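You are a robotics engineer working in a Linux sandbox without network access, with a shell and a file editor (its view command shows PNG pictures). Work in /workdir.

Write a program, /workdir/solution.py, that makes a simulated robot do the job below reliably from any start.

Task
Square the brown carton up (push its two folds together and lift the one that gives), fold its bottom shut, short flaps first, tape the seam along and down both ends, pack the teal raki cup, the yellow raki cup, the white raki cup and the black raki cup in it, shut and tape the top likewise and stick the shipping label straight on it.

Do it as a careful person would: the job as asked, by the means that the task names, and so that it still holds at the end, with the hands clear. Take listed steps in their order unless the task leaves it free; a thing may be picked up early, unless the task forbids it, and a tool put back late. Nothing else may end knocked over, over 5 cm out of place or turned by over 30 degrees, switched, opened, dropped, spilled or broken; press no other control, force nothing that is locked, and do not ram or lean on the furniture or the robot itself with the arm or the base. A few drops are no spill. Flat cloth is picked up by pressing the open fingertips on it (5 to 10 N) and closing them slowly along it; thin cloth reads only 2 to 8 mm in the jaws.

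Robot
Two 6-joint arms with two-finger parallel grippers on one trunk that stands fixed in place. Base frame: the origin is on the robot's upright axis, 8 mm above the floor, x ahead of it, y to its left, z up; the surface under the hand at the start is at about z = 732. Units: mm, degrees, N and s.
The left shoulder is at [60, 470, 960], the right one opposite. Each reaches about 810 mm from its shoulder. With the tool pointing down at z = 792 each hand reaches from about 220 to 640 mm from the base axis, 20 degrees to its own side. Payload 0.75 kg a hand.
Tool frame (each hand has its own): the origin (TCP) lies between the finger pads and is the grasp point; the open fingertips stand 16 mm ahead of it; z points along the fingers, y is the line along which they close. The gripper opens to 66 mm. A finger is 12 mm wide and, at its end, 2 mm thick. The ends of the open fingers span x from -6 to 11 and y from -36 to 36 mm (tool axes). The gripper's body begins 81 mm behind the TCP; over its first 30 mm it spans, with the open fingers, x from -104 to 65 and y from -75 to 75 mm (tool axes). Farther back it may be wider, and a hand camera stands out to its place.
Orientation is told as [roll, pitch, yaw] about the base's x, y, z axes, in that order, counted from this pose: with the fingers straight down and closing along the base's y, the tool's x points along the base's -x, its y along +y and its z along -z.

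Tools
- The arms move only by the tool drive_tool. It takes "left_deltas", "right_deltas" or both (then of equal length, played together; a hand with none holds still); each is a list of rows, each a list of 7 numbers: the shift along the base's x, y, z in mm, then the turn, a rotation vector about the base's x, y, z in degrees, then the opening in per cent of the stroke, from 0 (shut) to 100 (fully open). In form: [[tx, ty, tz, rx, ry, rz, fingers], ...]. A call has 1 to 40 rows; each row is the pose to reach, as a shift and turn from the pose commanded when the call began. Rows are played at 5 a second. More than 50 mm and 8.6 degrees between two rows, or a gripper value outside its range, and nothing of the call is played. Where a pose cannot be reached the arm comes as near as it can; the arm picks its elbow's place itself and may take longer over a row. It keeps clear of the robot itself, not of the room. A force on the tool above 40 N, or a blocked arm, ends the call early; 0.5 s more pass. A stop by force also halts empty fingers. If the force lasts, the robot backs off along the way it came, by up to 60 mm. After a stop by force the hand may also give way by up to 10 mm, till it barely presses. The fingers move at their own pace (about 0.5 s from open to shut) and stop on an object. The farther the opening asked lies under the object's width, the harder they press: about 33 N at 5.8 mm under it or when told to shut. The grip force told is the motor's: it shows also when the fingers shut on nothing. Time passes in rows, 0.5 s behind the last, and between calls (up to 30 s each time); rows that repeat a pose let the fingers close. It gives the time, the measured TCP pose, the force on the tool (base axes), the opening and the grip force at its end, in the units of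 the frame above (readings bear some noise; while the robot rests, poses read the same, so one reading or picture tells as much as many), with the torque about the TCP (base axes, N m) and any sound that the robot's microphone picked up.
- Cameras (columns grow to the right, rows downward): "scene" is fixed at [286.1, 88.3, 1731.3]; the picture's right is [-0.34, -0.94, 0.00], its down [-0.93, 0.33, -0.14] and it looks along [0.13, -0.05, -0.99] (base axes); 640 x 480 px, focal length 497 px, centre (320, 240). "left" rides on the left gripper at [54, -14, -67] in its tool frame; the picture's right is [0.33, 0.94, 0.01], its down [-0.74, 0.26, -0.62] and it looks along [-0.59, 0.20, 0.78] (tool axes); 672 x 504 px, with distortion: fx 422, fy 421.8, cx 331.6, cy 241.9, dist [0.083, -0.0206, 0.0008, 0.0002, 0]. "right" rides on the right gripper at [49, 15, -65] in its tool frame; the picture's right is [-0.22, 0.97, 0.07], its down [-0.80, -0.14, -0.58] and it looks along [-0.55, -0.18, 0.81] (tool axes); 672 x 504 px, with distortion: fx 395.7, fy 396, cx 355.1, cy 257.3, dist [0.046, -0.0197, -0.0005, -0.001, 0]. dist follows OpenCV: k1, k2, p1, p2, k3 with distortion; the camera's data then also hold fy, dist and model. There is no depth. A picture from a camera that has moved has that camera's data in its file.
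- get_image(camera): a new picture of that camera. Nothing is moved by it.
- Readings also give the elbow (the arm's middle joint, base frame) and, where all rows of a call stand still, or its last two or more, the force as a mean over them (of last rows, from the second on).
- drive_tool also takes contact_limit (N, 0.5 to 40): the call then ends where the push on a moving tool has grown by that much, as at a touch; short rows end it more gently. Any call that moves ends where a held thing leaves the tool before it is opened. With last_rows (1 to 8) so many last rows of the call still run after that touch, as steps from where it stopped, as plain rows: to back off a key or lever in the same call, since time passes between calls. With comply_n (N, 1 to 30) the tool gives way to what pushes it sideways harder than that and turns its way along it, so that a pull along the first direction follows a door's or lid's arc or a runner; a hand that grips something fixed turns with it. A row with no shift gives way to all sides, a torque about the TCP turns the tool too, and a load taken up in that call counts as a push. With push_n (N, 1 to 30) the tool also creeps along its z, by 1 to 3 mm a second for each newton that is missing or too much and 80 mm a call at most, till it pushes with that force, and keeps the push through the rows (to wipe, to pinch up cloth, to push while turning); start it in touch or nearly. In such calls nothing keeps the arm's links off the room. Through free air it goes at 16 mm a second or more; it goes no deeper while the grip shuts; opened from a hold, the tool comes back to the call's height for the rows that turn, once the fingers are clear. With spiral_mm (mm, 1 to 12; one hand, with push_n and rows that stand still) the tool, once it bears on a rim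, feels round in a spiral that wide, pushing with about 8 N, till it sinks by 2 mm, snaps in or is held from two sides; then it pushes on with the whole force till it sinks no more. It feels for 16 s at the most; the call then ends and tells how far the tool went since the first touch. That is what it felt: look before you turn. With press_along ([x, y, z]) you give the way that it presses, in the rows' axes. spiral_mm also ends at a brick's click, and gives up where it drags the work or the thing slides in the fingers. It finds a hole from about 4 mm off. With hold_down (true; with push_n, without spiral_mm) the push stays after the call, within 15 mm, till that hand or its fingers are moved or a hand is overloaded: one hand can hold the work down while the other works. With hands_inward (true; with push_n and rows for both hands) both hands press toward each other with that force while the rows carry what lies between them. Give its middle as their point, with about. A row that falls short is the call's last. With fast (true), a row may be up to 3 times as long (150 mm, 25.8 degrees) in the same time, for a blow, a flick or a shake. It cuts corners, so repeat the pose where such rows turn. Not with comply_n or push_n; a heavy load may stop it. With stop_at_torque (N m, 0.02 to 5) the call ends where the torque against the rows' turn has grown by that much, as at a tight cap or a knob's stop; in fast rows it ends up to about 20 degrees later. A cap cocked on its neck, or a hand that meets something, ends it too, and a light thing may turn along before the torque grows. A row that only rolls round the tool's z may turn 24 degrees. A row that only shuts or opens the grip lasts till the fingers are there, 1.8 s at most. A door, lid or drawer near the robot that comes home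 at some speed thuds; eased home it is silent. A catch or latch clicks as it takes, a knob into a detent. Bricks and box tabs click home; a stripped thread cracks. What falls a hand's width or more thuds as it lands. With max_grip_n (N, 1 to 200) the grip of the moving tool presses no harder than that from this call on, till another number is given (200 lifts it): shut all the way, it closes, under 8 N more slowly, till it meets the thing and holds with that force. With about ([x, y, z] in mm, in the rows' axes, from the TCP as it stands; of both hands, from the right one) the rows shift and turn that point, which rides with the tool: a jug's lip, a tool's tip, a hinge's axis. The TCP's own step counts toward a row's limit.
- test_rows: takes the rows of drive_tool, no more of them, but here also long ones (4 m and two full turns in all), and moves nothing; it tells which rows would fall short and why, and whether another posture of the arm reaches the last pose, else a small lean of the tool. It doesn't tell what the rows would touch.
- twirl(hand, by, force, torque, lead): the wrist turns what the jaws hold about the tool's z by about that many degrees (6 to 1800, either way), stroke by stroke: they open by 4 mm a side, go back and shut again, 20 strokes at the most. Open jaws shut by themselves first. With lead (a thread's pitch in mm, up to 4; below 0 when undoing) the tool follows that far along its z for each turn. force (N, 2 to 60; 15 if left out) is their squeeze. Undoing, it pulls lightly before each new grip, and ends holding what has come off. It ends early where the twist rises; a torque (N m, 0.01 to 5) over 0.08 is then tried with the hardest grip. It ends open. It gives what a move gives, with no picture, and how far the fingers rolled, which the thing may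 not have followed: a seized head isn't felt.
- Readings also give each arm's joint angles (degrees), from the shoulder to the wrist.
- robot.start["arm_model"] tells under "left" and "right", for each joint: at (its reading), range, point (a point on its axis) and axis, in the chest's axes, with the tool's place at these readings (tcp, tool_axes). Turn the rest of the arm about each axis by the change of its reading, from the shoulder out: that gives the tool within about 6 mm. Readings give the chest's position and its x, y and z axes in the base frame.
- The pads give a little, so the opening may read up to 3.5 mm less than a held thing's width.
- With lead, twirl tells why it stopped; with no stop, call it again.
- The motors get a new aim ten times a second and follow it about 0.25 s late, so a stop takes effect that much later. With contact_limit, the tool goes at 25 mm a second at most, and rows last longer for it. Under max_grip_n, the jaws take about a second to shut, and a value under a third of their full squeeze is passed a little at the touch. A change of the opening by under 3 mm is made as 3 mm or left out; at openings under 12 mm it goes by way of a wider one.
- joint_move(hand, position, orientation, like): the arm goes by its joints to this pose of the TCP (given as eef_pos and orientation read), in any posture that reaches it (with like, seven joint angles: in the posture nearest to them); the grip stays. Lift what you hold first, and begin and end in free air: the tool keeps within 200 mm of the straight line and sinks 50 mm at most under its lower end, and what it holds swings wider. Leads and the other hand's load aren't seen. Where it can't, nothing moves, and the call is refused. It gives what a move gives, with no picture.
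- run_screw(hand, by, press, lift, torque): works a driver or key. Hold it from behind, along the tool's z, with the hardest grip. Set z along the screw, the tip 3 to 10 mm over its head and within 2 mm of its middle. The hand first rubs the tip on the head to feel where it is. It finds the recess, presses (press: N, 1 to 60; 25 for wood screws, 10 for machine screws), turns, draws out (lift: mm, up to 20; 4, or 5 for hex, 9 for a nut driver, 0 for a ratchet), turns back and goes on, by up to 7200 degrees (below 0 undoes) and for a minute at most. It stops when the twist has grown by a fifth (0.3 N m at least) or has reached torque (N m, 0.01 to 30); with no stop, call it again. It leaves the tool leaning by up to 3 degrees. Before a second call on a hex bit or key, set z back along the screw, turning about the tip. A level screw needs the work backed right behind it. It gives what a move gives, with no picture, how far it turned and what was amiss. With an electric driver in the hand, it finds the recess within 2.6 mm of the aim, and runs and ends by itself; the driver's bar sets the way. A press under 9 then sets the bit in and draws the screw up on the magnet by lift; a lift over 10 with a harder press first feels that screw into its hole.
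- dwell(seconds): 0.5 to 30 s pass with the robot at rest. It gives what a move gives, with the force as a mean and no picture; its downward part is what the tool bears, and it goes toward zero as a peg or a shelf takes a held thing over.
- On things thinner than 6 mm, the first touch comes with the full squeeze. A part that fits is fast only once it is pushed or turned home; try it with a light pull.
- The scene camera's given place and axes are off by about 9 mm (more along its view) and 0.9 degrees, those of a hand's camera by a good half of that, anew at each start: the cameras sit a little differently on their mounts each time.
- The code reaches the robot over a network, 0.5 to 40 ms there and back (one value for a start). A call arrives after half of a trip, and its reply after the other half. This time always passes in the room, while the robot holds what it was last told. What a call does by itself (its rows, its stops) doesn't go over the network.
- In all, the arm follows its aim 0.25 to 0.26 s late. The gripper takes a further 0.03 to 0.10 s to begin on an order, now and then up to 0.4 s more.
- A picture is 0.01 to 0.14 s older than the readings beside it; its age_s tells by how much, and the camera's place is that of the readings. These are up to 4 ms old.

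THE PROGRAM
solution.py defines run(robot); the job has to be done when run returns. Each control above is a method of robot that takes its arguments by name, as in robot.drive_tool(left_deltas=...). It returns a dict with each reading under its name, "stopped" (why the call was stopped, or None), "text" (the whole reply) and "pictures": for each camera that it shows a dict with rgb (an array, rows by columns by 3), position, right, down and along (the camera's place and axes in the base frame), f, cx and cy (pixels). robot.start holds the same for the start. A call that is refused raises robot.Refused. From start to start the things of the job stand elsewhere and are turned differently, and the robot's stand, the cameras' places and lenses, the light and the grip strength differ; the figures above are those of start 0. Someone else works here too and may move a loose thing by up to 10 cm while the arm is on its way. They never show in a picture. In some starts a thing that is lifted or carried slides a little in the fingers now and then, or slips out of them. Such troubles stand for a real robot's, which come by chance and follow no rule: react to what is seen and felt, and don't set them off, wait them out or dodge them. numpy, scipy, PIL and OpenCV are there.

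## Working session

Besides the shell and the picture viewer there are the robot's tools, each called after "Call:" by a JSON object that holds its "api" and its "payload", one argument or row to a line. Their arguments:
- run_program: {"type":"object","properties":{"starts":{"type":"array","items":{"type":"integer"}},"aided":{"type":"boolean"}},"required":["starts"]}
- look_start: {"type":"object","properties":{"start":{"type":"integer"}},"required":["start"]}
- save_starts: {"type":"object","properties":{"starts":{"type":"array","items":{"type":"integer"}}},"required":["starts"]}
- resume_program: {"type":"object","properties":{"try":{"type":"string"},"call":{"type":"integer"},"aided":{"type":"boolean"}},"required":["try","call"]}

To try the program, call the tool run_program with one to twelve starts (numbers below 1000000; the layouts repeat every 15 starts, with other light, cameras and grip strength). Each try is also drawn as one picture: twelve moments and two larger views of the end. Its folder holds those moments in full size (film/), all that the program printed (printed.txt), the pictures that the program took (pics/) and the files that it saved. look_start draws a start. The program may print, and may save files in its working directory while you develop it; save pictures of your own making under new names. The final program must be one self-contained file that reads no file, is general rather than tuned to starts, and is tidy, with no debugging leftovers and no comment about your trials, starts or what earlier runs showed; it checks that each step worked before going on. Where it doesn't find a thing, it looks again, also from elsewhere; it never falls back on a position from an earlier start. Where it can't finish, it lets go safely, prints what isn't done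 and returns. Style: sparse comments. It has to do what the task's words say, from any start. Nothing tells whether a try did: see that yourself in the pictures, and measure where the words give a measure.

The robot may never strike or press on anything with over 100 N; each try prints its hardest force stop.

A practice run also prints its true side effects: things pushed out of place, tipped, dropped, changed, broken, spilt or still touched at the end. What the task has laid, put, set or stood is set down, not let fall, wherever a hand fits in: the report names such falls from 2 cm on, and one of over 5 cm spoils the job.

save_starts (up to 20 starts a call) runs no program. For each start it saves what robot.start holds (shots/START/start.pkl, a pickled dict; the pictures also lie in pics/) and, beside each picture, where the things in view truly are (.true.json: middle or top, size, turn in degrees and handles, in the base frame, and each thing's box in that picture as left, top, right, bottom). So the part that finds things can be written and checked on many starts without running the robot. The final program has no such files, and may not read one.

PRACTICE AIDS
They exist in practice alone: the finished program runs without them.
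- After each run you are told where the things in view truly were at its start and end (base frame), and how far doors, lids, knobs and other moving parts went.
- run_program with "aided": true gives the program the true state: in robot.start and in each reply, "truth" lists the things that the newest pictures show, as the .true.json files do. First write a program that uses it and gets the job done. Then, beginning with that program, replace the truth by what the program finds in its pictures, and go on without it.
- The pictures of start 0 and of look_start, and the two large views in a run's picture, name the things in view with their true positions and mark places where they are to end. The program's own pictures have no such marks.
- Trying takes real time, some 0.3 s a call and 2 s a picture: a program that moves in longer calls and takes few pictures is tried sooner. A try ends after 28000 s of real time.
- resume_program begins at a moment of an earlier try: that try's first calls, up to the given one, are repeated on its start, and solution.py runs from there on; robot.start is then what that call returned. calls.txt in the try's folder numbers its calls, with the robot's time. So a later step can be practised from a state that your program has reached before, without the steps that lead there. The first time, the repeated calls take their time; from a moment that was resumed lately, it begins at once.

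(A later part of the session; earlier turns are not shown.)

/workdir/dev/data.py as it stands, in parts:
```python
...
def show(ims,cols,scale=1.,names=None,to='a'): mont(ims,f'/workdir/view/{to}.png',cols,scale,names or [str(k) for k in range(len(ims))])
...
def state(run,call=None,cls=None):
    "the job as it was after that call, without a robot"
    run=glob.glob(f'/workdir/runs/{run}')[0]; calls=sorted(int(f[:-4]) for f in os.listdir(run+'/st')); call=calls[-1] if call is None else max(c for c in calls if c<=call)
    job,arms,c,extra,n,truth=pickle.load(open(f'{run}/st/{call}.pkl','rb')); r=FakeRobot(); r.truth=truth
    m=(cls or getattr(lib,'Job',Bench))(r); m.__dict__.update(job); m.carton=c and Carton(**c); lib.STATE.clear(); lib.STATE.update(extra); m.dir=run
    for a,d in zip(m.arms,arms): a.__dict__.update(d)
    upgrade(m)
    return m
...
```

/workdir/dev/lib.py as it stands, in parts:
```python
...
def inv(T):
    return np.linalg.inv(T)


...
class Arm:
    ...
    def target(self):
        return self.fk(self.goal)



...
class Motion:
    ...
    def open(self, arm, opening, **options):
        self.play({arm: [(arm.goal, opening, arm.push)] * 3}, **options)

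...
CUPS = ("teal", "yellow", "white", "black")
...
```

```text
truly, at the start (base frame, mm): teal raki cup middle [452.0, -6.0, 772.0], turned 129.0 degrees; brown carton inside top [460.0, 280.0, 819.0], turned -110.0 degrees; yellow raki cup middle [489.0, -66.0, 772.0], turned 131.0 degrees; white raki cup middle [411.0, -99.0, 772.0], turned 158.0 degrees; black raki cup middle [325.0, -15.0, 772.0], turned -65.0 degrees; shipping label middle [525.0, -204.0, 821.0], turned -90.0 degrees; brown carton back bottom flap middle [373.0, 163.0, 756.0], turned to 0.0 degrees (shut 90.0, open 0.0); label feeder middle [551.0, -205.0, 783.0], turned -90.0 degrees; brown carton right bottom flap middle [368.0, 138.0, 750.0], turned to -0.0 degrees (shut 90.0, open 0.0); brown carton back wall middle [450.0, 135.0, 756.0], turned to 178.0 degrees (shut 90.0, open 0.0); brown carton right wall middle [441.0, 111.0, 750.0], turned to 2.0 degrees (shut 90.0, open 0.0); brown carton front bottom flap middle [421.0, 294.0, 748.0], turned to 0.0 degrees (shut 90.0, open 0.0); brown carton left bottom flap middle [433.0, 317.0, 754.0], turned to 0.0 degrees (shut 90.0, open 0.0); brown carton back top flap middle [526.0, 108.0, 756.0], turned to 0.0 degrees (shut 90.0, open 0.0); brown carton left wall middle [506.0, 290.0, 754.0], turned to 2.0 degrees (shut 90.0, open 0.0); brown carton front top flap middle [574.0, 239.0, 748.0], turned to 0.0 degrees (shut 90.0, open 0.0)
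truly, at the end (base frame, mm): brown carton middle [477.0, 27.0, 793.0], turned -132.0 degrees; shipping label middle [445.0, 57.0, 841.0], turned -42.0 degrees; red tape gun middle [466.0, 540.0, 775.0], turned 15.0 degrees; blue t-shirt middle [554.0, -512.0, 772.0], its own corners (two of the hem, then the upper outer ends) [[500.0, -537.0, 751.0], [524.0, -489.0, 748.0], [564.0, -545.0, 747.0], [548.0, -366.0, 753.0]], the middle of its top edge [592.0, -472.0, 748.0], 20% lying open; slate slab middle [444.0, 778.0, 759.0], turned -88.0 degrees
truly, parts that move: brown carton back bottom flap turns from 90 (shut) to 0 (open) degrees: 0 at the start, -11.5 to 90.4 on the way, 90 at the end; brown carton right bottom flap turns from 90 (shut) to 0 (open) degrees: -0 at the start, -0 to 106 on the way, 89.7 at the end; brown carton back wall turns from 90 (shut) to 0 (open) degrees: 178 at the start, 45 to 178 on the way, 90.1 at the end; brown carton right wall turns from 90 (shut) to 0 (open) degrees: 2 at the start, 2 to 91.9 on the way, 89.9 at the end; brown carton front bottom flap turns from 90 (shut) to 0 (open) degrees: 0 at the start, 0 to 90.3 on the way, 90 at the end; brown carton left bottom flap turns from 90 (shut) to 0 (open) degrees: 0 at the start, 0 to 105 on the way, 89.7 at the end; brown carton back top flap turns from 90 (shut) to 0 (open) degrees: 0 at the start, -3.3 to 90.3 on the way, 90.2 at the end; brown carton left wall turns from 90 (shut) to 0 (open) degrees: 2 at the start, 2 to 135 on the way, 89.9 at the end

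start 159: the program ran to its end; ended at 1999 s after 892 calls; force stops 0; side effects: none; picture: runs/131_start159/film.png
truly, at the start (base frame, mm): brown carton middle [360.0, 185.0, 736.0], turned -86.0 degrees; teal raki cup middle [441.0, -218.0, 759.0], turned -174.0 degrees; brown carton inside top [321.0, 182.0, 808.0], turned -86.0 degrees; yellow raki cup middle [533.0, -28.0, 759.0], turned -179.0 degrees; white raki cup middle [356.0, -90.0, 759.0], turned -73.0 degrees; black raki cup middle [349.0, -220.0, 759.0], turned -17.0 degrees; shipping label middle [546.0, -266.0, 809.0], turned -91.0 degrees; brown carton left bottom flap middle [281.0, 204.0, 742.0], turned to 0.0 degrees (shut 90.0, open 0.0); brown carton left wall middle [358.0, 210.0, 742.0], turned to 2.0 degrees (shut 90.0, open 0.0); brown carton front bottom flap middle [279.0, 179.0, 736.0], turned to 0.0 degrees (shut 90.0, open 0.0); brown carton back wall middle [370.0, 45.0, 745.0], turned to 178.0 degrees (shut 90.0, open 0.0); brown carton back bottom flap middle [289.0, 40.0, 745.0], turned to 0.0 degrees (shut 90.0, open 0.0); brown carton right bottom flap middle [295.0, 15.0, 738.0], turned to -0.0 degrees (shut 90.0, open 0.0); brown carton right wall middle [372.0, 20.0, 738.0], turned to 2.0 degrees (shut 90.0, open 0.0); brown carton left top flap middle [436.0, 215.0, 742.0], turned to 0.0 degrees (shut 90.0, open 0.0); brown carton front top flap middle [441.0, 191.0, 736.0], turned to 0.0 degrees (shut 90.0, open 0.0)
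truly, at the end (base frame, mm): brown carton middle [481.0, 30.0, 782.0], turned -132.0 degrees; shipping label middle [448.0, 62.0, 829.0], turned -42.0 degrees; clay rosette middle [298.0, 646.0, 761.0], turned -85.0 degrees; red tape gun middle [398.0, 426.0, 763.0], turned -6.0 degrees; clay leaf middle [385.0, 654.0, 762.0], turned -85.0 degrees; loop handle middle [471.0, 661.0, 772.0], turned 5.0 degrees; clay rosette middle [291.0, 726.0, 761.0], turned -85.0 degrees; slate slab middle [381.0, 694.0, 746.0], turned -85.0 degrees; clay leaf middle [377.0, 733.0, 762.0], turned -85.0 degrees; blue t-shirt middle [564.0, -588.0, 761.0], its own corners (two of the hem, then the upper outer ends) [[511.0, -616.0, 740.0], [533.0, -567.0, 736.0], [576.0, -621.0, 735.0], [549.0, -443.0, 741.0]], the middle of its top edge [600.0, -547.0, 736.0], 20% lying open; loop handle middle [463.0, 741.0, 772.0], turned 5.0 degrees
truly, parts that move: brown carton left bottom flap turns from 90 (shut) to 0 (open) degrees: 0 at the start, 0 to 103.9 on the way, 89.7 at the end; brown carton left wall turns from 90 (shut) to 0 (open) degrees: 2 at the start, 2 to 135 on the way, 89.7 at the end; brown carton front bottom flap turns from 90 (shut) to 0 (open) degrees: 0 at the start, 0 to 90.3 on the way, 90 at the end; brown carton back wall turns from 90 (shut) to 0 (open) degrees: 178 at the start, 45 to 178 on the way, 90.3 at the end; brown carton back bottom flap turns from 90 (shut) to 0 (open) degrees: 0 at the start, -14 to 90.4 on the way, 90 at the end; brown carton right bottom flap turns from 90 (shut) to 0 (open) degrees: -0 at the start, -0 to 104.5 on the way, 89.7 at the end; brown carton right wall turns from 90 (shut) to 0 (open) degrees: 2 at the start, 2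 to 91.9 on the way, 89.7 at the end; brown carton left top flap turns from 90 (shut) to 0 (open) degrees: 0 at the start, 0 to 102.8 on the way, 90 at the end

start 160: the program ran to its end; ended at 1853 s after 785 calls; force stops 0; side effects: none; picture: runs/131_start160/film.png
truly, at the start (base frame, mm): brown carton middle [445.0, 216.0, 736.0], turned -46.0 degrees; teal raki cup middle [511.0, -132.0, 759.0], turned 174.0 degrees; brown carton inside top [416.0, 189.0, 808.0], turned -46.0 degrees; yellow raki cup middle [383.0, -344.0, 759.0], turned 33.0 degrees; white raki cup middle [429.0, -16.0, 759.0], turned -61.0 degrees; black raki cup middle [330.0, -137.0, 759.0], turned 114.0 degrees; shipping label middle [552.0, -290.0, 810.0], turned -76.0 degrees; brown carton left bottom flap middle [372.0, 181.0, 743.0], turned to 0.0 degrees (shut 90.0, open 0.0); brown carton front bottom flap middle [386.0, 160.0, 736.0], turned to -0.0 degrees (shut 90.0, open 0.0); brown carton back bottom flap middle [483.0, 59.0, 745.0], turned to 0.0 degrees (shut 90.0, open 0.0); brown carton right bottom flap middle [503.0, 43.0, 739.0], turned to -0.0 degrees (shut 90.0, open 0.0); brown carton left wall middle [428.0, 234.0, 743.0], turned to 2.0 degrees (shut 90.0, open 0.0); label feeder middle [578.0, -284.0, 772.0], turned -76.0 degrees; brown carton back wall middle [542.0, 115.0, 745.0], turned to 178.0 degrees (shut 90.0, open 0.0); brown carton left top flap middle [484.0, 288.0, 743.0], turned to 0.0 degrees (shut 90.0, open 0.0); brown carton front top flap middle [504.0, 272.0, 736.0], turned to -0.0 degrees (shut 90.0, open 0.0)
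truly, at the end (base frame, mm): brown carton middle [483.0, 25.0, 782.0], turned -133.0 degrees; shipping label middle [452.0, 56.0, 829.0], turned -42.0 degrees; clay rosette middle [466.0, 651.0, 762.0], turned -96.0 degrees; blue t-shirt middle [490.0, -612.0, 761.0], its own corners (two of the hem, then the upper outer ends) [[433.0, -629.0, 740.0], [463.0, -585.0, 736.0], [496.0, -646.0, 736.0], [503.0, -466.0, 742.0]], the middle of its top edge [533.0, -578.0, 736.0], 20% lying open; clay leaf middle [548.0, 642.0, 762.0], turned -96.0 degrees; red tape gun middle [564.0, 462.0, 763.0], turned -13.0 degrees; slate slab middle [552.0, 682.0, 746.0], turned -96.0 degrees; clay leaf middle [556.0, 721.0, 762.0], turned -96.0 degrees; loop handle middle [630.0, 634.0, 772.0], turned -6.0 degrees
truly, parts that move: brown carton left bottom flap turns from 90 (shut) to 0 (open) degrees: 0 at the start, 0 to 104.9 on the way, 89.7 at the end; brown carton front bottom flap turns from 90 (shut) to 0 (open) degrees: -0 at the start, -0 to 90.3 on the way, 90 at the end; brown carton back bottom flap turns from 90 (shut) to 0 (open) degrees: 0 at the start, -13.3 to 90.4 on the way, 90 at the end; brown carton right bottom flap turns from 90 (shut) to 0 (open) degrees: -0 at the start, -0.1 to 104.3 on the way, 89.7 at the end; brown carton left wall turns from 90 (shut) to 0 (open) degrees: 2 at the start, 2 to 135 on the way, 89.7 at the end; brown carton back wall turns from 90 (shut) to 0 (open) degrees: 178 at the start, 45 to 178 on the way, 90.3 at the end; brown carton left top flap turns from 90 (shut) to 0 (open) degrees: 0 at the start, 0 to 104.6 on the way, 89.9 at the end; brown carton front top flap turns from 90 (shut) to 0 (open) degrees: -0 at the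 start, -15.3 to 90.4 on the way, 90.3 at the end

start 161: the program ran to its end; ended at 1989 s after 855 calls; force stops 0; side effects: none; picture: runs/131_start161/film.png
truly, at the start (base frame, mm): brown carton middle [459.0, 250.0, 747.0], turned -61.0 degrees; teal raki cup middle [561.0, -29.0, 770.0], turned -171.0 degrees; brown carton inside top [424.0, 231.0, 818.0], turned -61.0 degrees; yellow raki cup middle [312.0, 23.0, 770.0], turned -32.0 degrees; white raki cup middle [291.0, -247.0, 770.0], turned -114.0 degrees; black raki cup middle [327.0, -100.0, 770.0], turned -91.0 degrees; shipping label middle [521.0, -149.0, 820.0], turned -108.0 degrees; brown carton front bottom flap middle [388.0, 210.0, 747.0], turned to 0.0 degrees (shut 90.0, open 0.0); brown carton left bottom flap middle [379.0, 234.0, 753.0], turned to 0.0 degrees (shut 90.0, open 0.0); brown carton back bottom flap middle [456.0, 88.0, 756.0], turned to 0.0 degrees (shut 90.0, open 0.0); brown carton right bottom flap middle [472.0, 68.0, 749.0], turned to -0.0 degrees (shut 90.0, open 0.0); brown carton left wall middle [446.0, 272.0, 753.0], turned to 2.0 degrees (shut 90.0, open 0.0); brown carton back wall middle [527.0, 128.0, 756.0], turned to 178.0 degrees (shut 90.0, open 0.0); brown carton left top flap middle [514.0, 310.0, 753.0], turned to 0.0 degrees (shut 90.0, open 0.0); brown carton front top flap middle [530.0, 290.0, 747.0], turned to 0.0 degrees (shut 90.0, open 0.0); brown carton back top flap middle [598.0, 168.0, 756.0], turned to 0.0 degrees (shut 90.0, open 0.0)
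truly, at the end (base frame, mm): brown carton middle [477.0, 27.0, 792.0], turned -133.0 degrees; shipping label middle [444.0, 62.0, 840.0], turned -43.0 degrees; blue t-shirt middle [474.0, -583.0, 771.0], its own corners (two of the hem, then the upper outer ends) [[419.0, -605.0, 751.0], [445.0, -559.0, 747.0], [483.0, -616.0, 746.0], [473.0, -437.0, 752.0]], the middle of its top edge [514.0, -545.0, 747.0], 20% lying open; loop handle middle [489.0, 670.0, 786.0], turned 0.0 degrees; red tape gun middle [501.0, 452.0, 774.0], turned -14.0 degrees; slate slab middle [415.0, 710.0, 758.0], turned -90.0 degrees
truly, parts that move: brown carton front bottom flap turns from 90 (shut) to 0 (open) degrees: 0 at the start, 0 to 90.3 on the way, 90 at the end; brown carton left bottom flap turns from 90 (shut) to 0 (open) degrees: 0 at the start, 0 to 106.1 on the way, 89.7 at the end; brown carton back bottom flap turns from 90 (shut) to 0 (open) degrees: 0 at the start, -10.9 to 90.4 on the way, 90 at the end; brown carton right bottom flap turns from 90 (shut) to 0 (open) degrees: -0 at the start, -0.1 to 107.6 on the way, 89.7 at the end; brown carton left wall turns from 90 (shut) to 0 (open) degrees: 2 at the start, 2 to 135 on the way, 89.6 at the end; brown carton back wall turns from 90 (shut) to 0 (open) degrees: 178 at the start, 45 to 178 on the way, 90.4 at the end; brown carton left top flap turns from 90 (shut) to 0 (open) degrees: 0 at the start, 0 to 105.3 on the way, 90 at the end; brown carton front top flap turns from 90 (shut) to 0 (open) degrees: 0 at the start, -10.4 to 90.4 on the way, 90.3 at the end

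start 162: the program ran to its end; ended at 1913 s after 858 calls; force stops 0; side effects: none; picture: runs/131_start162/film.png
truly, at the start (base frame, mm): teal raki cup middle [409.0, -262.0, 759.0], turned -95.0 degrees; brown carton inside top [466.0, 252.0, 808.0], turned -114.0 degrees; yellow raki cup middle [411.0, -136.0, 759.0], turned 41.0 degrees; white raki cup middle [419.0, -71.0, 759.0], turned 65.0 degrees; black raki cup middle [302.0, -256.0, 759.0], turned -63.0 degrees; shipping label middle [578.0, -192.0, 809.0], turned -95.0 degrees; brown carton back bottom flap middle [371.0, 141.0, 745.0], turned to 0.0 degrees (shut 90.0, open 0.0); brown carton back wall middle [445.0, 108.0, 745.0], turned to 178.0 degrees (shut 90.0, open 0.0); label feeder middle [604.0, -195.0, 772.0], turned -95.0 degrees; brown carton front bottom flap middle [428.0, 269.0, 736.0], turned to -0.0 degrees (shut 90.0, open 0.0); brown carton back top flap middle [519.0, 75.0, 745.0], turned to 0.0 degrees (shut 90.0, open 0.0); brown carton left bottom flap middle [442.0, 290.0, 742.0], turned to 0.0 degrees (shut 90.0, open 0.0); brown carton right top flap middle [505.0, 53.0, 738.0], turned to -0.0 degrees (shut 90.0, open 0.0); brown carton left wall middle [513.0, 258.0, 742.0], turned to 2.0 degrees (shut 90.0, open 0.0); brown carton front top flap middle [577.0, 202.0, 736.0], turned to -0.0 degrees (shut 90.0, open 0.0); brown carton left top flap middle [583.0, 227.0, 742.0], turned to 0.0 degrees (shut 90.0, open 0.0)
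truly, at the end (base frame, mm): brown carton middle [482.0, 27.0, 782.0], turned -132.0 degrees; shipping label middle [449.0, 59.0, 829.0], turned -41.0 degrees; red tape gun middle [455.0, 424.0, 763.0], turned 20.0 degrees; blue t-shirt middle [516.0, -578.0, 761.0], its own corners (two of the hem, then the upper outer ends) [[461.0, -601.0, 740.0], [487.0, -555.0, 736.0], [525.0, -612.0, 735.0], [515.0, -433.0, 741.0]], the middle of its top edge [556.0, -541.0, 736.0], 20% lying open
truly, parts that move: brown carton back bottom flap turns from 90 (shut) to 0 (open) degrees: 0 at the start, -11.6 to 90.4 on the way, 90 at the end; brown carton back wall turns from 90 (shut) to 0 (open) degrees: 178 at the start, 45 to 178 on the way, 90.2 at the end; brown carton front bottom flap turns from 90 (shut) to 0 (open) degrees: -0 at the start, -0.1 to 90.3 on the way, 90 at the end; brown carton back top flap turns from 90 (shut) to 0 (open) degrees: 0 at the start, -7.3 to 90.3 on the way, 90.2 at the end; brown carton left bottom flap turns from 90 (shut) to 0 (open) degrees: 0 at the start, 0 to 103.9 on the way, 89.7 at the end; brown carton right top flap turns from 90 (shut) to 0 (open) degrees: -0 at the start, -0 to 106.3 on the way, 90 at the end; brown carton left wall turns from 90 (shut) to 0 (open) degrees: 2 at the start, 2 to 135 on the way, 89.8 at the end; brown carton front top flap turns from 90 (shut) to 0 (open) degrees: -0 at the start, -10.7 to 90.4 on the way, 90.3 at the end

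start 163: the program ran to its end; ended at 1958 s after 855 calls; force stops 0; side effects: none; picture: runs/131_start163/film.png
truly, at the start (base frame, mm): brown carton middle [476.0, 282.0, 746.0], turned -79.0 degrees; teal raki cup middle [432.0, -302.0, 770.0], turned 134.0 degrees; brown carton inside top [437.0, 274.0, 818.0], turned -79.0 degrees; yellow raki cup middle [517.0, 2.0, 770.0], turned -104.0 degrees; white raki cup middle [355.0, -33.0, 770.0], turned -45.0 degrees; black raki cup middle [342.0, 139.0, 770.0], turned 177.0 degrees; shipping label middle [603.0, -181.0, 820.0], turned -103.0 degrees; brown carton back bottom flap middle [423.0, 129.0, 755.0], turned to 0.0 degrees (shut 90.0, open 0.0); brown carton right bottom flap middle [432.0, 105.0, 749.0], turned to -0.0 degrees (shut 90.0, open 0.0); brown carton front bottom flap middle [396.0, 266.0, 746.0], turned to -0.0 degrees (shut 90.0, open 0.0); brown carton left bottom flap middle [395.0, 291.0, 752.0], turned to 0.0 degrees (shut 90.0, open 0.0); brown carton back wall middle [503.0, 145.0, 755.0], turned to 178.0 degrees (shut 90.0, open 0.0); brown carton left wall middle [471.0, 306.0, 752.0], turned to 2.0 degrees (shut 90.0, open 0.0); label feeder middle [629.0, -187.0, 782.0], turned -103.0 degrees; brown carton back top flap middle [583.0, 160.0, 755.0], turned to 0.0 degrees (shut 90.0, open 0.0); brown carton left top flap middle [547.0, 322.0, 752.0], turned to 0.0 degrees (shut 90.0, open 0.0)
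truly, at the end (base frame, mm): brown carton middle [481.0, 25.0, 792.0], turned -132.0 degrees; shipping label middle [449.0, 57.0, 839.0], turned -42.0 degrees; red tape gun middle [495.0, 476.0, 773.0], turned 15.0 degrees; blue t-shirt middle [554.0, -578.0, 771.0], its own corners (two of the hem, then the upper outer ends) [[500.0, -602.0, 750.0], [524.0, -555.0, 746.0], [564.0, -612.0, 745.0], [550.0, -432.0, 751.0]], the middle of its top edge [593.0, -539.0, 746.0], 20% lying open
truly, parts that move: brown carton back bottom flap turns from 90 (shut) to 0 (open) degrees: 0 at the start, -12.5 to 90.4 on the way, 90 at the end; brown carton right bottom flap turns from 90 (shut) to 0 (open) degrees: -0 at the start, -0.1 to 105.5 on the way, 89.7 at the end; brown carton front bottom flap turns from 90 (shut) to 0 (open) degrees: -0 at the start, -0 to 90.3 on the way, 90 at the end; brown carton left bottom flap turns from 90 (shut) to 0 (open) degrees: 0 at the start, 0 to 105 on the way, 89.7 at the end; brown carton back wall turns from 90 (shut) to 0 (open) degrees: 178 at the start, 45 to 178 on the way, 90.5 at the end; brown carton left wall turns from 90 (shut) to 0 (open) degrees: 2 at the start, 2 to 135 on the way, 89.5 at the end; brown carton back top flap turns from 90 (shut) to 0 (open) degrees: 0 at the start, -6.1 to 90.3 on the way, 90.2 at the end; brown carton left top flap turns from 90 (shut) to 0 (open) degrees: 0 at the start, 0 to 104.9 on the way, 90 at the end

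start 164: the program ran to its end; ended at 2026 s after 899 calls; force stops 0; side effects: none; picture: runs/131_start164/film.png
truly, at the start (base frame, mm): teal raki cup middle [333.0, -139.0, 768.0], turned -117.0 degrees; brown carton inside top [418.0, 145.0, 817.0], turned -109.0 degrees; yellow raki cup middle [431.0, -168.0, 768.0], turned -6.0 degrees; white raki cup middle [345.0, -245.0, 768.0], turned 53.0 degrees; black raki cup middle [589.0, -82.0, 768.0], turned -60.0 degrees; shipping label middle [578.0, -266.0, 818.0], turned -86.0 degrees; brown carton back bottom flap middle [333.0, 26.0, 754.0], turned to 0.0 degrees (shut 90.0, open 0.0); brown carton back wall middle [410.0, 0.0, 754.0], turned to 178.0 degrees (shut 90.0, open 0.0); brown carton right wall middle [402.0, -24.0, 747.0], turned to 2.0 degrees (shut 90.0, open 0.0); brown carton front bottom flap middle [378.0, 159.0, 745.0], turned to 0.0 degrees (shut 90.0, open 0.0); brown carton left bottom flap middle [390.0, 181.0, 751.0], turned to 0.0 degrees (shut 90.0, open 0.0); brown carton left wall middle [463.0, 156.0, 751.0], turned to 2.0 degrees (shut 90.0, open 0.0); brown carton back top flap middle [487.0, -26.0, 754.0], turned to 0.0 degrees (shut 90.0, open 0.0); label feeder middle [604.0, -264.0, 781.0], turned -86.0 degrees; brown carton right top flap middle [475.0, -49.0, 747.0], turned to -0.0 degrees (shut 90.0, open 0.0); brown carton front top flap middle [532.0, 106.0, 745.0], turned to 0.0 degrees (shut 90.0, open 0.0)
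truly, at the end (base frame, mm): brown carton middle [484.0, 23.0, 791.0], turned -132.0 degrees; shipping label middle [450.0, 55.0, 838.0], turned -41.0 degrees; clay rosette middle [411.0, 662.0, 772.0], turned -51.0 degrees; red tape gun middle [469.0, 412.0, 772.0], turned -8.0 degrees; clay rosette middle [411.0, 708.0, 772.0], turned -93.0 degrees; blue t-shirt middle [495.0, -630.0, 770.0], its own corners (two of the hem, then the upper outer ends) [[439.0, -650.0, 749.0], [466.0, -605.0, 745.0], [502.0, -664.0, 744.0], [500.0, -484.0, 750.0]], the middle of its top edge [536.0, -594.0, 745.0], 20% lying open; clay leaf middle [496.0, 645.0, 771.0], turned -84.0 degrees; slate slab middle [488.0, 665.0, 755.0], turned -93.0 degrees; clay leaf middle [490.0, 704.0, 771.0], turned -93.0 degrees; loop handle middle [566.0, 621.0, 782.0], turned -3.0 degrees; loop handle middle [569.0, 701.0, 782.0], turned -3.0 degrees
truly, parts that move: brown carton back bottom flap turns from 90 (shut) to 0 (open) degrees: 0 at the start, -11.2 to 90.4 on the way, 90 at the end; brown carton back wall turns from 90 (shut) to 0 (open) degrees: 178 at the start, 45 to 178 on the way, 90.7 at the end; brown carton right wall turns from 90 (shut) to 0 (open) degrees: 2 at the start, 2 to 91.8 on the way, 89.3 at the end; brown carton front bottom flap turns from 90 (shut) to 0 (open) degrees: 0 at the start, -0.1 to 90.3 on the way, 90 at the end; brown carton left bottom flap turns from 90 (shut) to 0 (open) degrees: 0 at the start, 0 to 104.8 on the way, 89.7 at the end; brown carton left wall turns from 90 (shut) to 0 (open) degrees: 2 at the start, 2 to 135 on the way, 89.3 at the end; brown carton back top flap turns from 90 (shut) to 0 (open) degrees: 0 at the start, -7.9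 to 90.3 on the way, 90.2 at the end; brown carton right top flap turns from 90 (shut) to 0 (open) degrees: -0 at the start, -0.1 to 105.3 on the way, 90 at the end

start 165: the program ran to its end; ended at 2111 s after 905 calls; force stops 0; side effects: none; picture: runs/131_start165/film.png
truly, at the start (base frame, mm): teal raki cup middle [612.0, 187.0, 757.0], turned 126.0 degrees; brown carton inside top [422.0, 334.0, 805.0], turned -112.0 degrees; yellow raki cup middle [536.0, -60.0, 757.0], turned 58.0 degrees; white raki cup middle [313.0, -170.0, 757.0], turned 67.0 degrees; black raki cup middle [346.0, 64.0, 757.0], turned 167.0 degrees; shipping label middle [425.0, -184.0, 807.0], turned -102.0 degrees; label feeder middle [451.0, -189.0, 769.0], turned -102.0 degrees; brown carton back bottom flap middle [331.0, 220.0, 742.0], turned to 0.0 degrees (shut 90.0, open 0.0); brown carton left bottom flap middle [397.0, 371.0, 740.0], turned to 0.0 degrees (shut 90.0, open 0.0); brown carton front bottom flap middle [384.0, 349.0, 734.0], turned to 0.0 degrees (shut 90.0, open 0.0); brown carton back wall middle [406.0, 189.0, 742.0], turned to 178.0 degrees (shut 90.0, open 0.0); brown carton left wall middle [469.0, 342.0, 740.0], turned to 2.0 degrees (shut 90.0, open 0.0); brown carton right wall middle [397.0, 166.0, 736.0], turned to 2.0 degrees (shut 90.0, open 0.0); brown carton right top flap middle [469.0, 137.0, 736.0], turned to -0.0 degrees (shut 90.0, open 0.0); brown carton back top flap middle [482.0, 158.0, 742.0], turned to 0.0 degrees (shut 90.0, open 0.0); brown carton left top flap middle [540.0, 313.0, 740.0], turned to 0.0 degrees (shut 90.0, open 0.0)
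truly, at the end (base frame, mm): brown carton middle [478.0, 34.0, 779.0], turned -132.0 degrees; shipping label middle [447.0, 64.0, 827.0], turned -41.0 degrees; red tape gun middle [480.0, 525.0, 761.0], turned 59.0 degrees; blue t-shirt middle [509.0, -494.0, 758.0], its own corners (two of the hem, then the upper outer ends) [[454.0, -517.0, 737.0], [479.0, -471.0, 734.0], [519.0, -527.0, 733.0], [506.0, -348.0, 739.0]], the middle of its top edge [548.0, -455.0, 734.0], 20% lying open; slate slab middle [426.0, 798.0, 744.0], turned -89.0 degrees
truly, parts that move: brown carton back bottom flap turns from 90 (shut) to 0 (open) degrees: 0 at the start, -10.2 to 90.4 on the way, 90 at the end; brown carton left bottom flap turns from 90 (shut) to 0 (open) degrees: 0 at the start, 0 to 106.6 on the way, 89.7 at the end; brown carton front bottom flap turns from 90 (shut) to 0 (open) degrees: 0 at the start, 0 to 90.3 on the way, 90 at the end; brown carton back wall turns from 90 (shut) to 0 (open) degrees: 178 at the start, 45 to 178 on the way, 90.2 at the end; brown carton left wall turns from 90 (shut) to 0 (open) degrees: 2 at the start, 2 to 135 on the way, 89.8 at the end; brown carton right wall turns from 90 (shut) to 0 (open) degrees: 2 at the start, 2 to 92.3 on the way, 89.8 at the end; brown carton right top flap turns from 90 (shut) to 0 (open) degrees: -0 at the start, -0.1 to 105.3 on the way, 90 at the end; brown carton back top flap turns from 90 (shut) to 0 (open) degrees: 0 at the start, -3.7 to 90.3 on the way, 90.2 at the end

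start 166: the program ran to its end; ended at 1927 s after 950 calls; force stops 0; side effects: none; picture: runs/131_start166/film.png
truly, at the start (base frame, mm): teal raki cup middle [432.0, -163.0, 759.0], turned 63.0 degrees; brown carton inside top [460.0, 289.0, 808.0], turned -108.0 degrees; yellow raki cup middle [378.0, 8.0, 759.0], turned -8.0 degrees; white raki cup middle [311.0, -171.0, 759.0], turned 150.0 degrees; black raki cup middle [465.0, -69.0, 759.0], turned 8.0 degrees; shipping label middle [581.0, -146.0, 809.0], turned -113.0 degrees; brown carton back bottom flap middle [378.0, 168.0, 745.0], turned to 0.0 degrees (shut 90.0, open 0.0); brown carton right bottom flap middle [374.0, 143.0, 738.0], turned to -0.0 degrees (shut 90.0, open 0.0); brown carton back wall middle [456.0, 143.0, 745.0], turned to 178.0 degrees (shut 90.0, open 0.0); brown carton right wall middle [448.0, 119.0, 738.0], turned to 2.0 degrees (shut 90.0, open 0.0); brown carton front bottom flap middle [421.0, 301.0, 736.0], turned to 0.0 degrees (shut 90.0, open 0.0); brown carton left bottom flap middle [432.0, 324.0, 742.0], turned to 0.0 degrees (shut 90.0, open 0.0); brown carton back top flap middle [533.0, 119.0, 745.0], turned to 0.0 degrees (shut 90.0, open 0.0); brown carton right top flap middle [522.0, 96.0, 738.0], turned to -0.0 degrees (shut 90.0, open 0.0); brown carton left wall middle [506.0, 301.0, 742.0], turned to 2.0 degrees (shut 90.0, open 0.0); brown carton front top flap middle [576.0, 252.0, 736.0], turned to 0.0 degrees (shut 90.0, open 0.0)
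truly, at the end (base frame, mm): brown carton middle [465.0, 61.0, 782.0], turned -105.0 degrees; teal raki cup middle [381.0, -238.0, 759.0], turned 47.0 degrees; brown carton inside top [395.0, 78.0, 742.0], turned -105.0 degrees; yellow raki cup middle [380.0, -238.0, 796.0], turned -26.0 degrees; white raki cup middle [311.0, -171.0, 759.0], turned 150.0 degrees; black raki cup middle [477.0, -245.0, 759.0], turned 6.0 degrees; shipping label middle [581.0, -146.0, 809.0], turned -113.0 degrees; red tape gun middle [428.0, 497.0, 763.0], turned 18.0 degrees; loop handle middle [500.0, 710.0, 775.0], turned 4.0 degrees; blue t-shirt middle [566.0, -540.0, 761.0], its own corners (two of the hem, then the upper outer ends) [[512.0, -567.0, 740.0], [535.0, -519.0, 736.0], [577.0, -573.0, 735.0], [555.0, -395.0, 741.0]], the middle of its top edge [603.0, -500.0, 736.0], 20% lying open; slate slab middle [416.0, 746.0, 747.0], turned -86.0 degrees; brown carton left top flap middle [419.0, 172.0, 859.0], turned to 0.0 degrees (shut 90.0, open 0.0)
truly, parts that move: brown carton back bottom flap turns from 90 (shut) to 0 (open) degrees: 0 at the start, -7 to 90.4 on the way, 90.2 at the end; brown carton right bottom flap turns from 90 (shut) to 0 (open) degrees: -0 at the start, -0 to 106.3 on the way, 89.9 at the end; brown carton back wall turns from 90 (shut) to 0 (open) degrees: 178 at the start, 45 to 178 on the way, 90.3 at the end; brown carton right wall turns from 90 (shut) to 0 (open) degrees: 2 at the start, 2 to 135 on the way, 89.7 at the end; brown carton front bottom flap turns from 90 (shut) to 0 (open) degrees: 0 at the start, 0 to 90.3 on the way, 90.1 at the end; brown carton left bottom flap turns from 90 (shut) to 0 (open) degrees: 0 at the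 start, 0 to 104.8 on the way, 89.9 at the end; brown carton back top flap turns from 90 (shut) to 0 (open) degrees: 0 at the start, -4.9 to 0.6 on the way, -2.6 at the end; brown carton right top flap turns from 90 (shut) to 0 (open) degrees: -0 at the start, -0.1 to -0 on the way, -0.1 at the end
Stopped because the teal is not to be seen. Not done: pack the teal cup, pack the yellow cup, pack the white cup, pack the black cup, fold its top shut, tape its top, stick the label on, smooth the label down, put the tape gun back, take the hands away
```

```bash
cd /workdir; sort -k2 -n /tmp/mem.log | head -2 | cut -c1-150; pkill -f mon.sh; ls runs/131_start166/pics | grep png | sed 's/_left.png/l/;s/_right.png/r/' | sort -n | sed -n 28,50p | tr '\n' ' '; echo; grep -h "spot\|grasp\|squaring" runs/129_start151/out.txt | head -20 | cut -c1-120; sed -n 112,175p runs/131_start166/calls.txt | grep -v dwell | awk '{printf "%s:%s:%s ", $1,$2,substr($4,1,3)}'
```

```text
17:39:06 415 367 368 366 367 365 367 367 367 364 360 272 273 
17:39:08 424 367 368 366 367 365 367 367 367 366 360 280 273 
124r 130r 136r 145r 159r 178l 181l 185r 190r 194l 196r 239l 243l 247r 251r 258l 270l 274l 279r 283r 288l 290r 303l 
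#108 spot gun 27 [342 455 763][ 0  0 18] 0.44 [-1.3  0.4  0.4  0.1]
#108 spot label 27 [ 586 -143  809][  0   0 -23] 0.69 [ 2.1 -0.4  0.4 -0.2]
#108 spot teal 27 [ 438 -162  734][0 0 0] 0.68 [ 3.5 -2.8  0.4  0. ]
#108 spot yellow 27 [382  12 734][0 0 0] 0.71 [1.2 0.3 0.4 0. ]
#108 spot white 27 [ 314 -170  734][0 0 0] 0.59 [ 0.  -2.   0.4  0. ]
#108 spot black 27 [471 -65 734][0 0 0] 0.7 [3.3 0.9 0.4 0. ]
#108 squaring [ 501.   279.9 -107.7] -7.9427397983271675 (np.float64(6.117969532301691), array([ 470.,  200., -118.]))
#113 spot black 1 [471 -64 734][0 0 0] 0.48 [2.9 1.7 0.4 0. ]
#115 grasp black cup right 4.8
#125 spot yellow 1 [382   8 734][0 0 0] 0.45 [ 0.8 -3.3  0.4  0. ]
#127 grasp yellow cup right 4.5
#215 grasp carton's flap left 10.9
#279 grasp long flap right 2.2
#286 grasp long flap left 2.6
#323 spot gun 1 [342 456 763][ 0  0 18] 0.27 [-1.2  0.9  0.4  0.4]
#325 grasp tape gun left 21.8
#426 grasp carton's flap left 11.2
#450 spot teal 1 [ 435 -160  734][0 0 0] 0.48 [ 0.5 -0.8  0.4  0. ]
#452 grasp teal cup right 3.8
#462 spot teal 1 [397  27 741][0 0 0] 0.34 [ 4.2 -1.8  0.4  0. ]
112:222.3:dri 113:223.7:dri 114:254.4:dri 115:259.8:dri 118:261.8:get 119:264.8:dri 120:266.1:dri 121:267.8:dri 122:271.2:dri 123:272.7:dri 124:274.0:dri 125:275.3:dri 126:277.2:dri 127:278.1:dri 128:281.2:dri 130:282.2:get 131:285.2:dri 132:286.5:dri 133:288.2:dri 134:292.4:dri 135:293.9:dri 136:295.3:dri 137:296.6:dri 138:298.6:dri 139:301.9:dri 140:305.6:dri 141:307.0:dri 142:308.5:dri 143:312.6:dri 144:314.4:dri 145:317.5:dri 147:318.5:get 148:321.7:dri 150:322.7:get 151:325.4:dri 154:327.4:get 155:330.8:dri 158:332.9:get 159:341.0:dri 160:344.4:dri 162:345.4:get 164:346.4:get 165:348.6:dri 166:350.9:dri 167:351.9:dri 168:352.6:dri 169:353.9:dri 170:354.8:dri 171:355.5:dri 172:358.0:dri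 173:358.9:dri 174:360.4:dri 175:361.7:dri 
```

View /workdir/runs/131_start166/film.png

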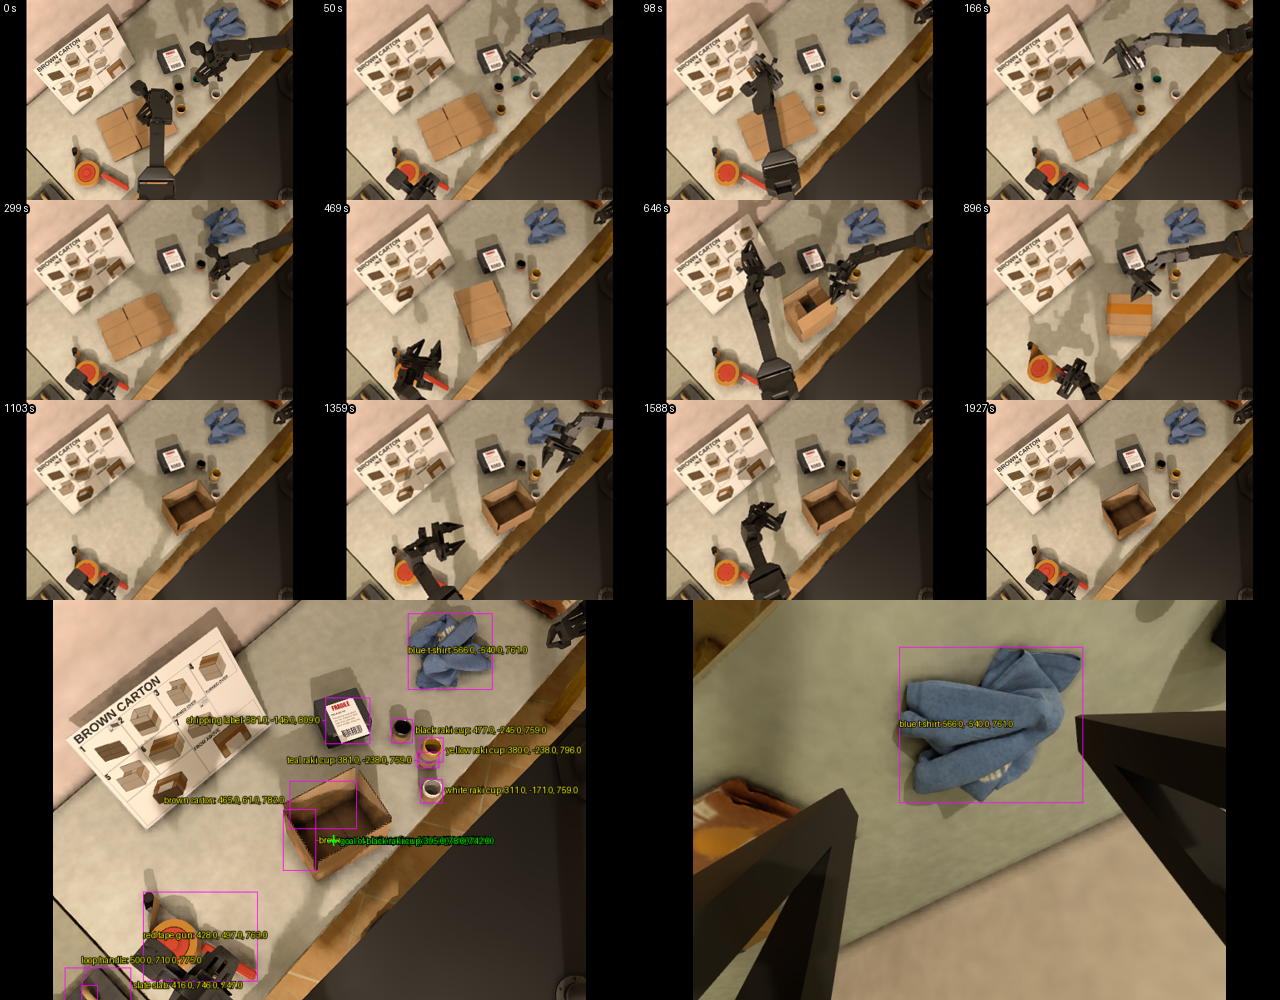

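```bash
cd /workdir && ls runs/131_start166/film | tr '\n' ' '; ./p <<'E'
ims=[cv2.imread(f'/workdir/runs/131_start166/pics/{k}_right.png') for k in (136,145,159,185)]
show(ims,4,.55,['136','145','159','185'])
# lag of the hand while cups are set down
R=[]
for run in sorted(glob.glob('/workdir/runs/12[79]_*')):
    S={int(os.path.basename(f)[:-4]):f for f in glob.glob(run+'/st/*.pkl')}
    L=[int(l.split()[0][1:]) for l in open(run+'/out.txt') if ' grasp ' in l and ' cup ' in l]
    for c in L:
        rows=[]
        for k in range(c+1,c+16):
            if k not in S: continue
            m=state(os.path.basename(run),k); a=[a for a in m.arms if a.held in CUPS]
            if not a: break
            a=a[0]; rows.append(((a.target@inv(a.grip))[2,3]-m.table,(a.pose-a.target)[2,3],m.carton.sealed))
        R+=rows
R=np.array(R)
for sealed in (0,1):
    for lo,hi in ((-5,10),(10,30),(30,70),(70,300)):
        r=R[(R[:,2]==sealed)&(R[:,0]>lo)&(R[:,0]<=hi)]
        if len(r): print(sealed,lo,hi,len(r),np.percentile(r[:,1],[0,5,50,95,100]).round(1))
E
grep -n "def down_into" -A12 src/60_holds.py | cut -c1-170
```

```text
00_0s.png 01_50s.png 02_98s.png 03_166s.png 04_299s.png 05_469s.png 06_646s.png 07_896s.png 08_1103s.png 09_1359s.png 10_1588s.png 11_1927s.png 0 10 30 70 [-3.3 -1.8 -0.6  0.5  0.7]
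0 30 70 140 [-3.1 -2.  -0.9  0.6  1.5]
0 70 300 1 [-1.9 -1.9 -1.9 -1.9 -1.9]
1 10 30 3 [-0.9 -0.9 -0.4  0.1  0.1]
1 30 70 208 [-4.2 -2.7 -1.   0.1  2.5]
1 70 300 371 [-6.6 -3.7 -1.3  0.1  1.6]
149:def down_into(carton, berth):
150-    """The ways of a cup down to its place in the carton, leaning so that the gripper misses the flaps."""
151-    u, w = np.sign(berth)
152-    spot = carton.pose @ place(*berth, 6 - SHUT_HEIGHT, 90 * w)
153-    return [spot @ shift(0, 0, vec(180, 110, 25, 3)) @ turn(0, vec(lean, lean / 2, 0, 0) - 6 * u * w) @ turn(1, vec(6, 3, 0, 0))
154-            for lean in (0, 14, -14)]
```

View /workdir/view/a.png

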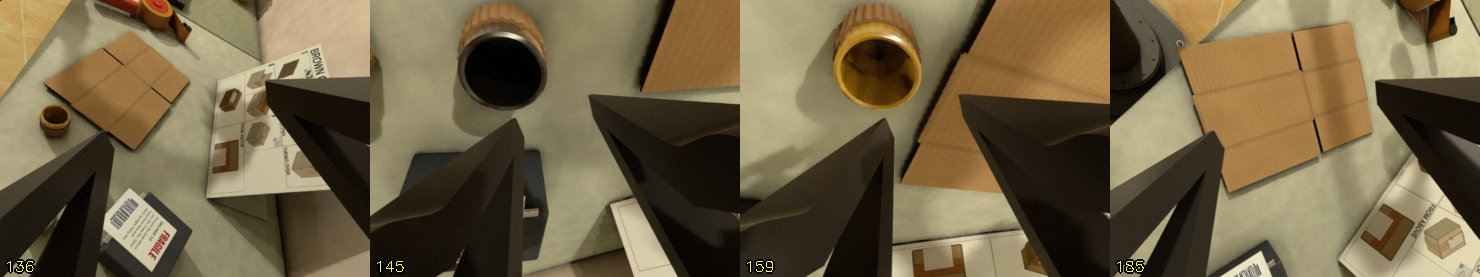

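```bash
cd /workdir; cmp solution.py finals/v5.py && echo same; wc -l src/*.py solution.py
```

```text
same
   151 src/10_geometry.py
   151 src/20_arm.py
   241 src/25_motion.py
    60 src/30_camera.py
    88 src/35_calibration.py
    57 src/40_carton.py
    98 src/45_vision.py
   273 src/50_things.py
   154 src/60_holds.py
   219 src/70_bench.py
   907 src/80_job.py
    26 src/90_run.py
  2408 solution.py
  4833 total
```

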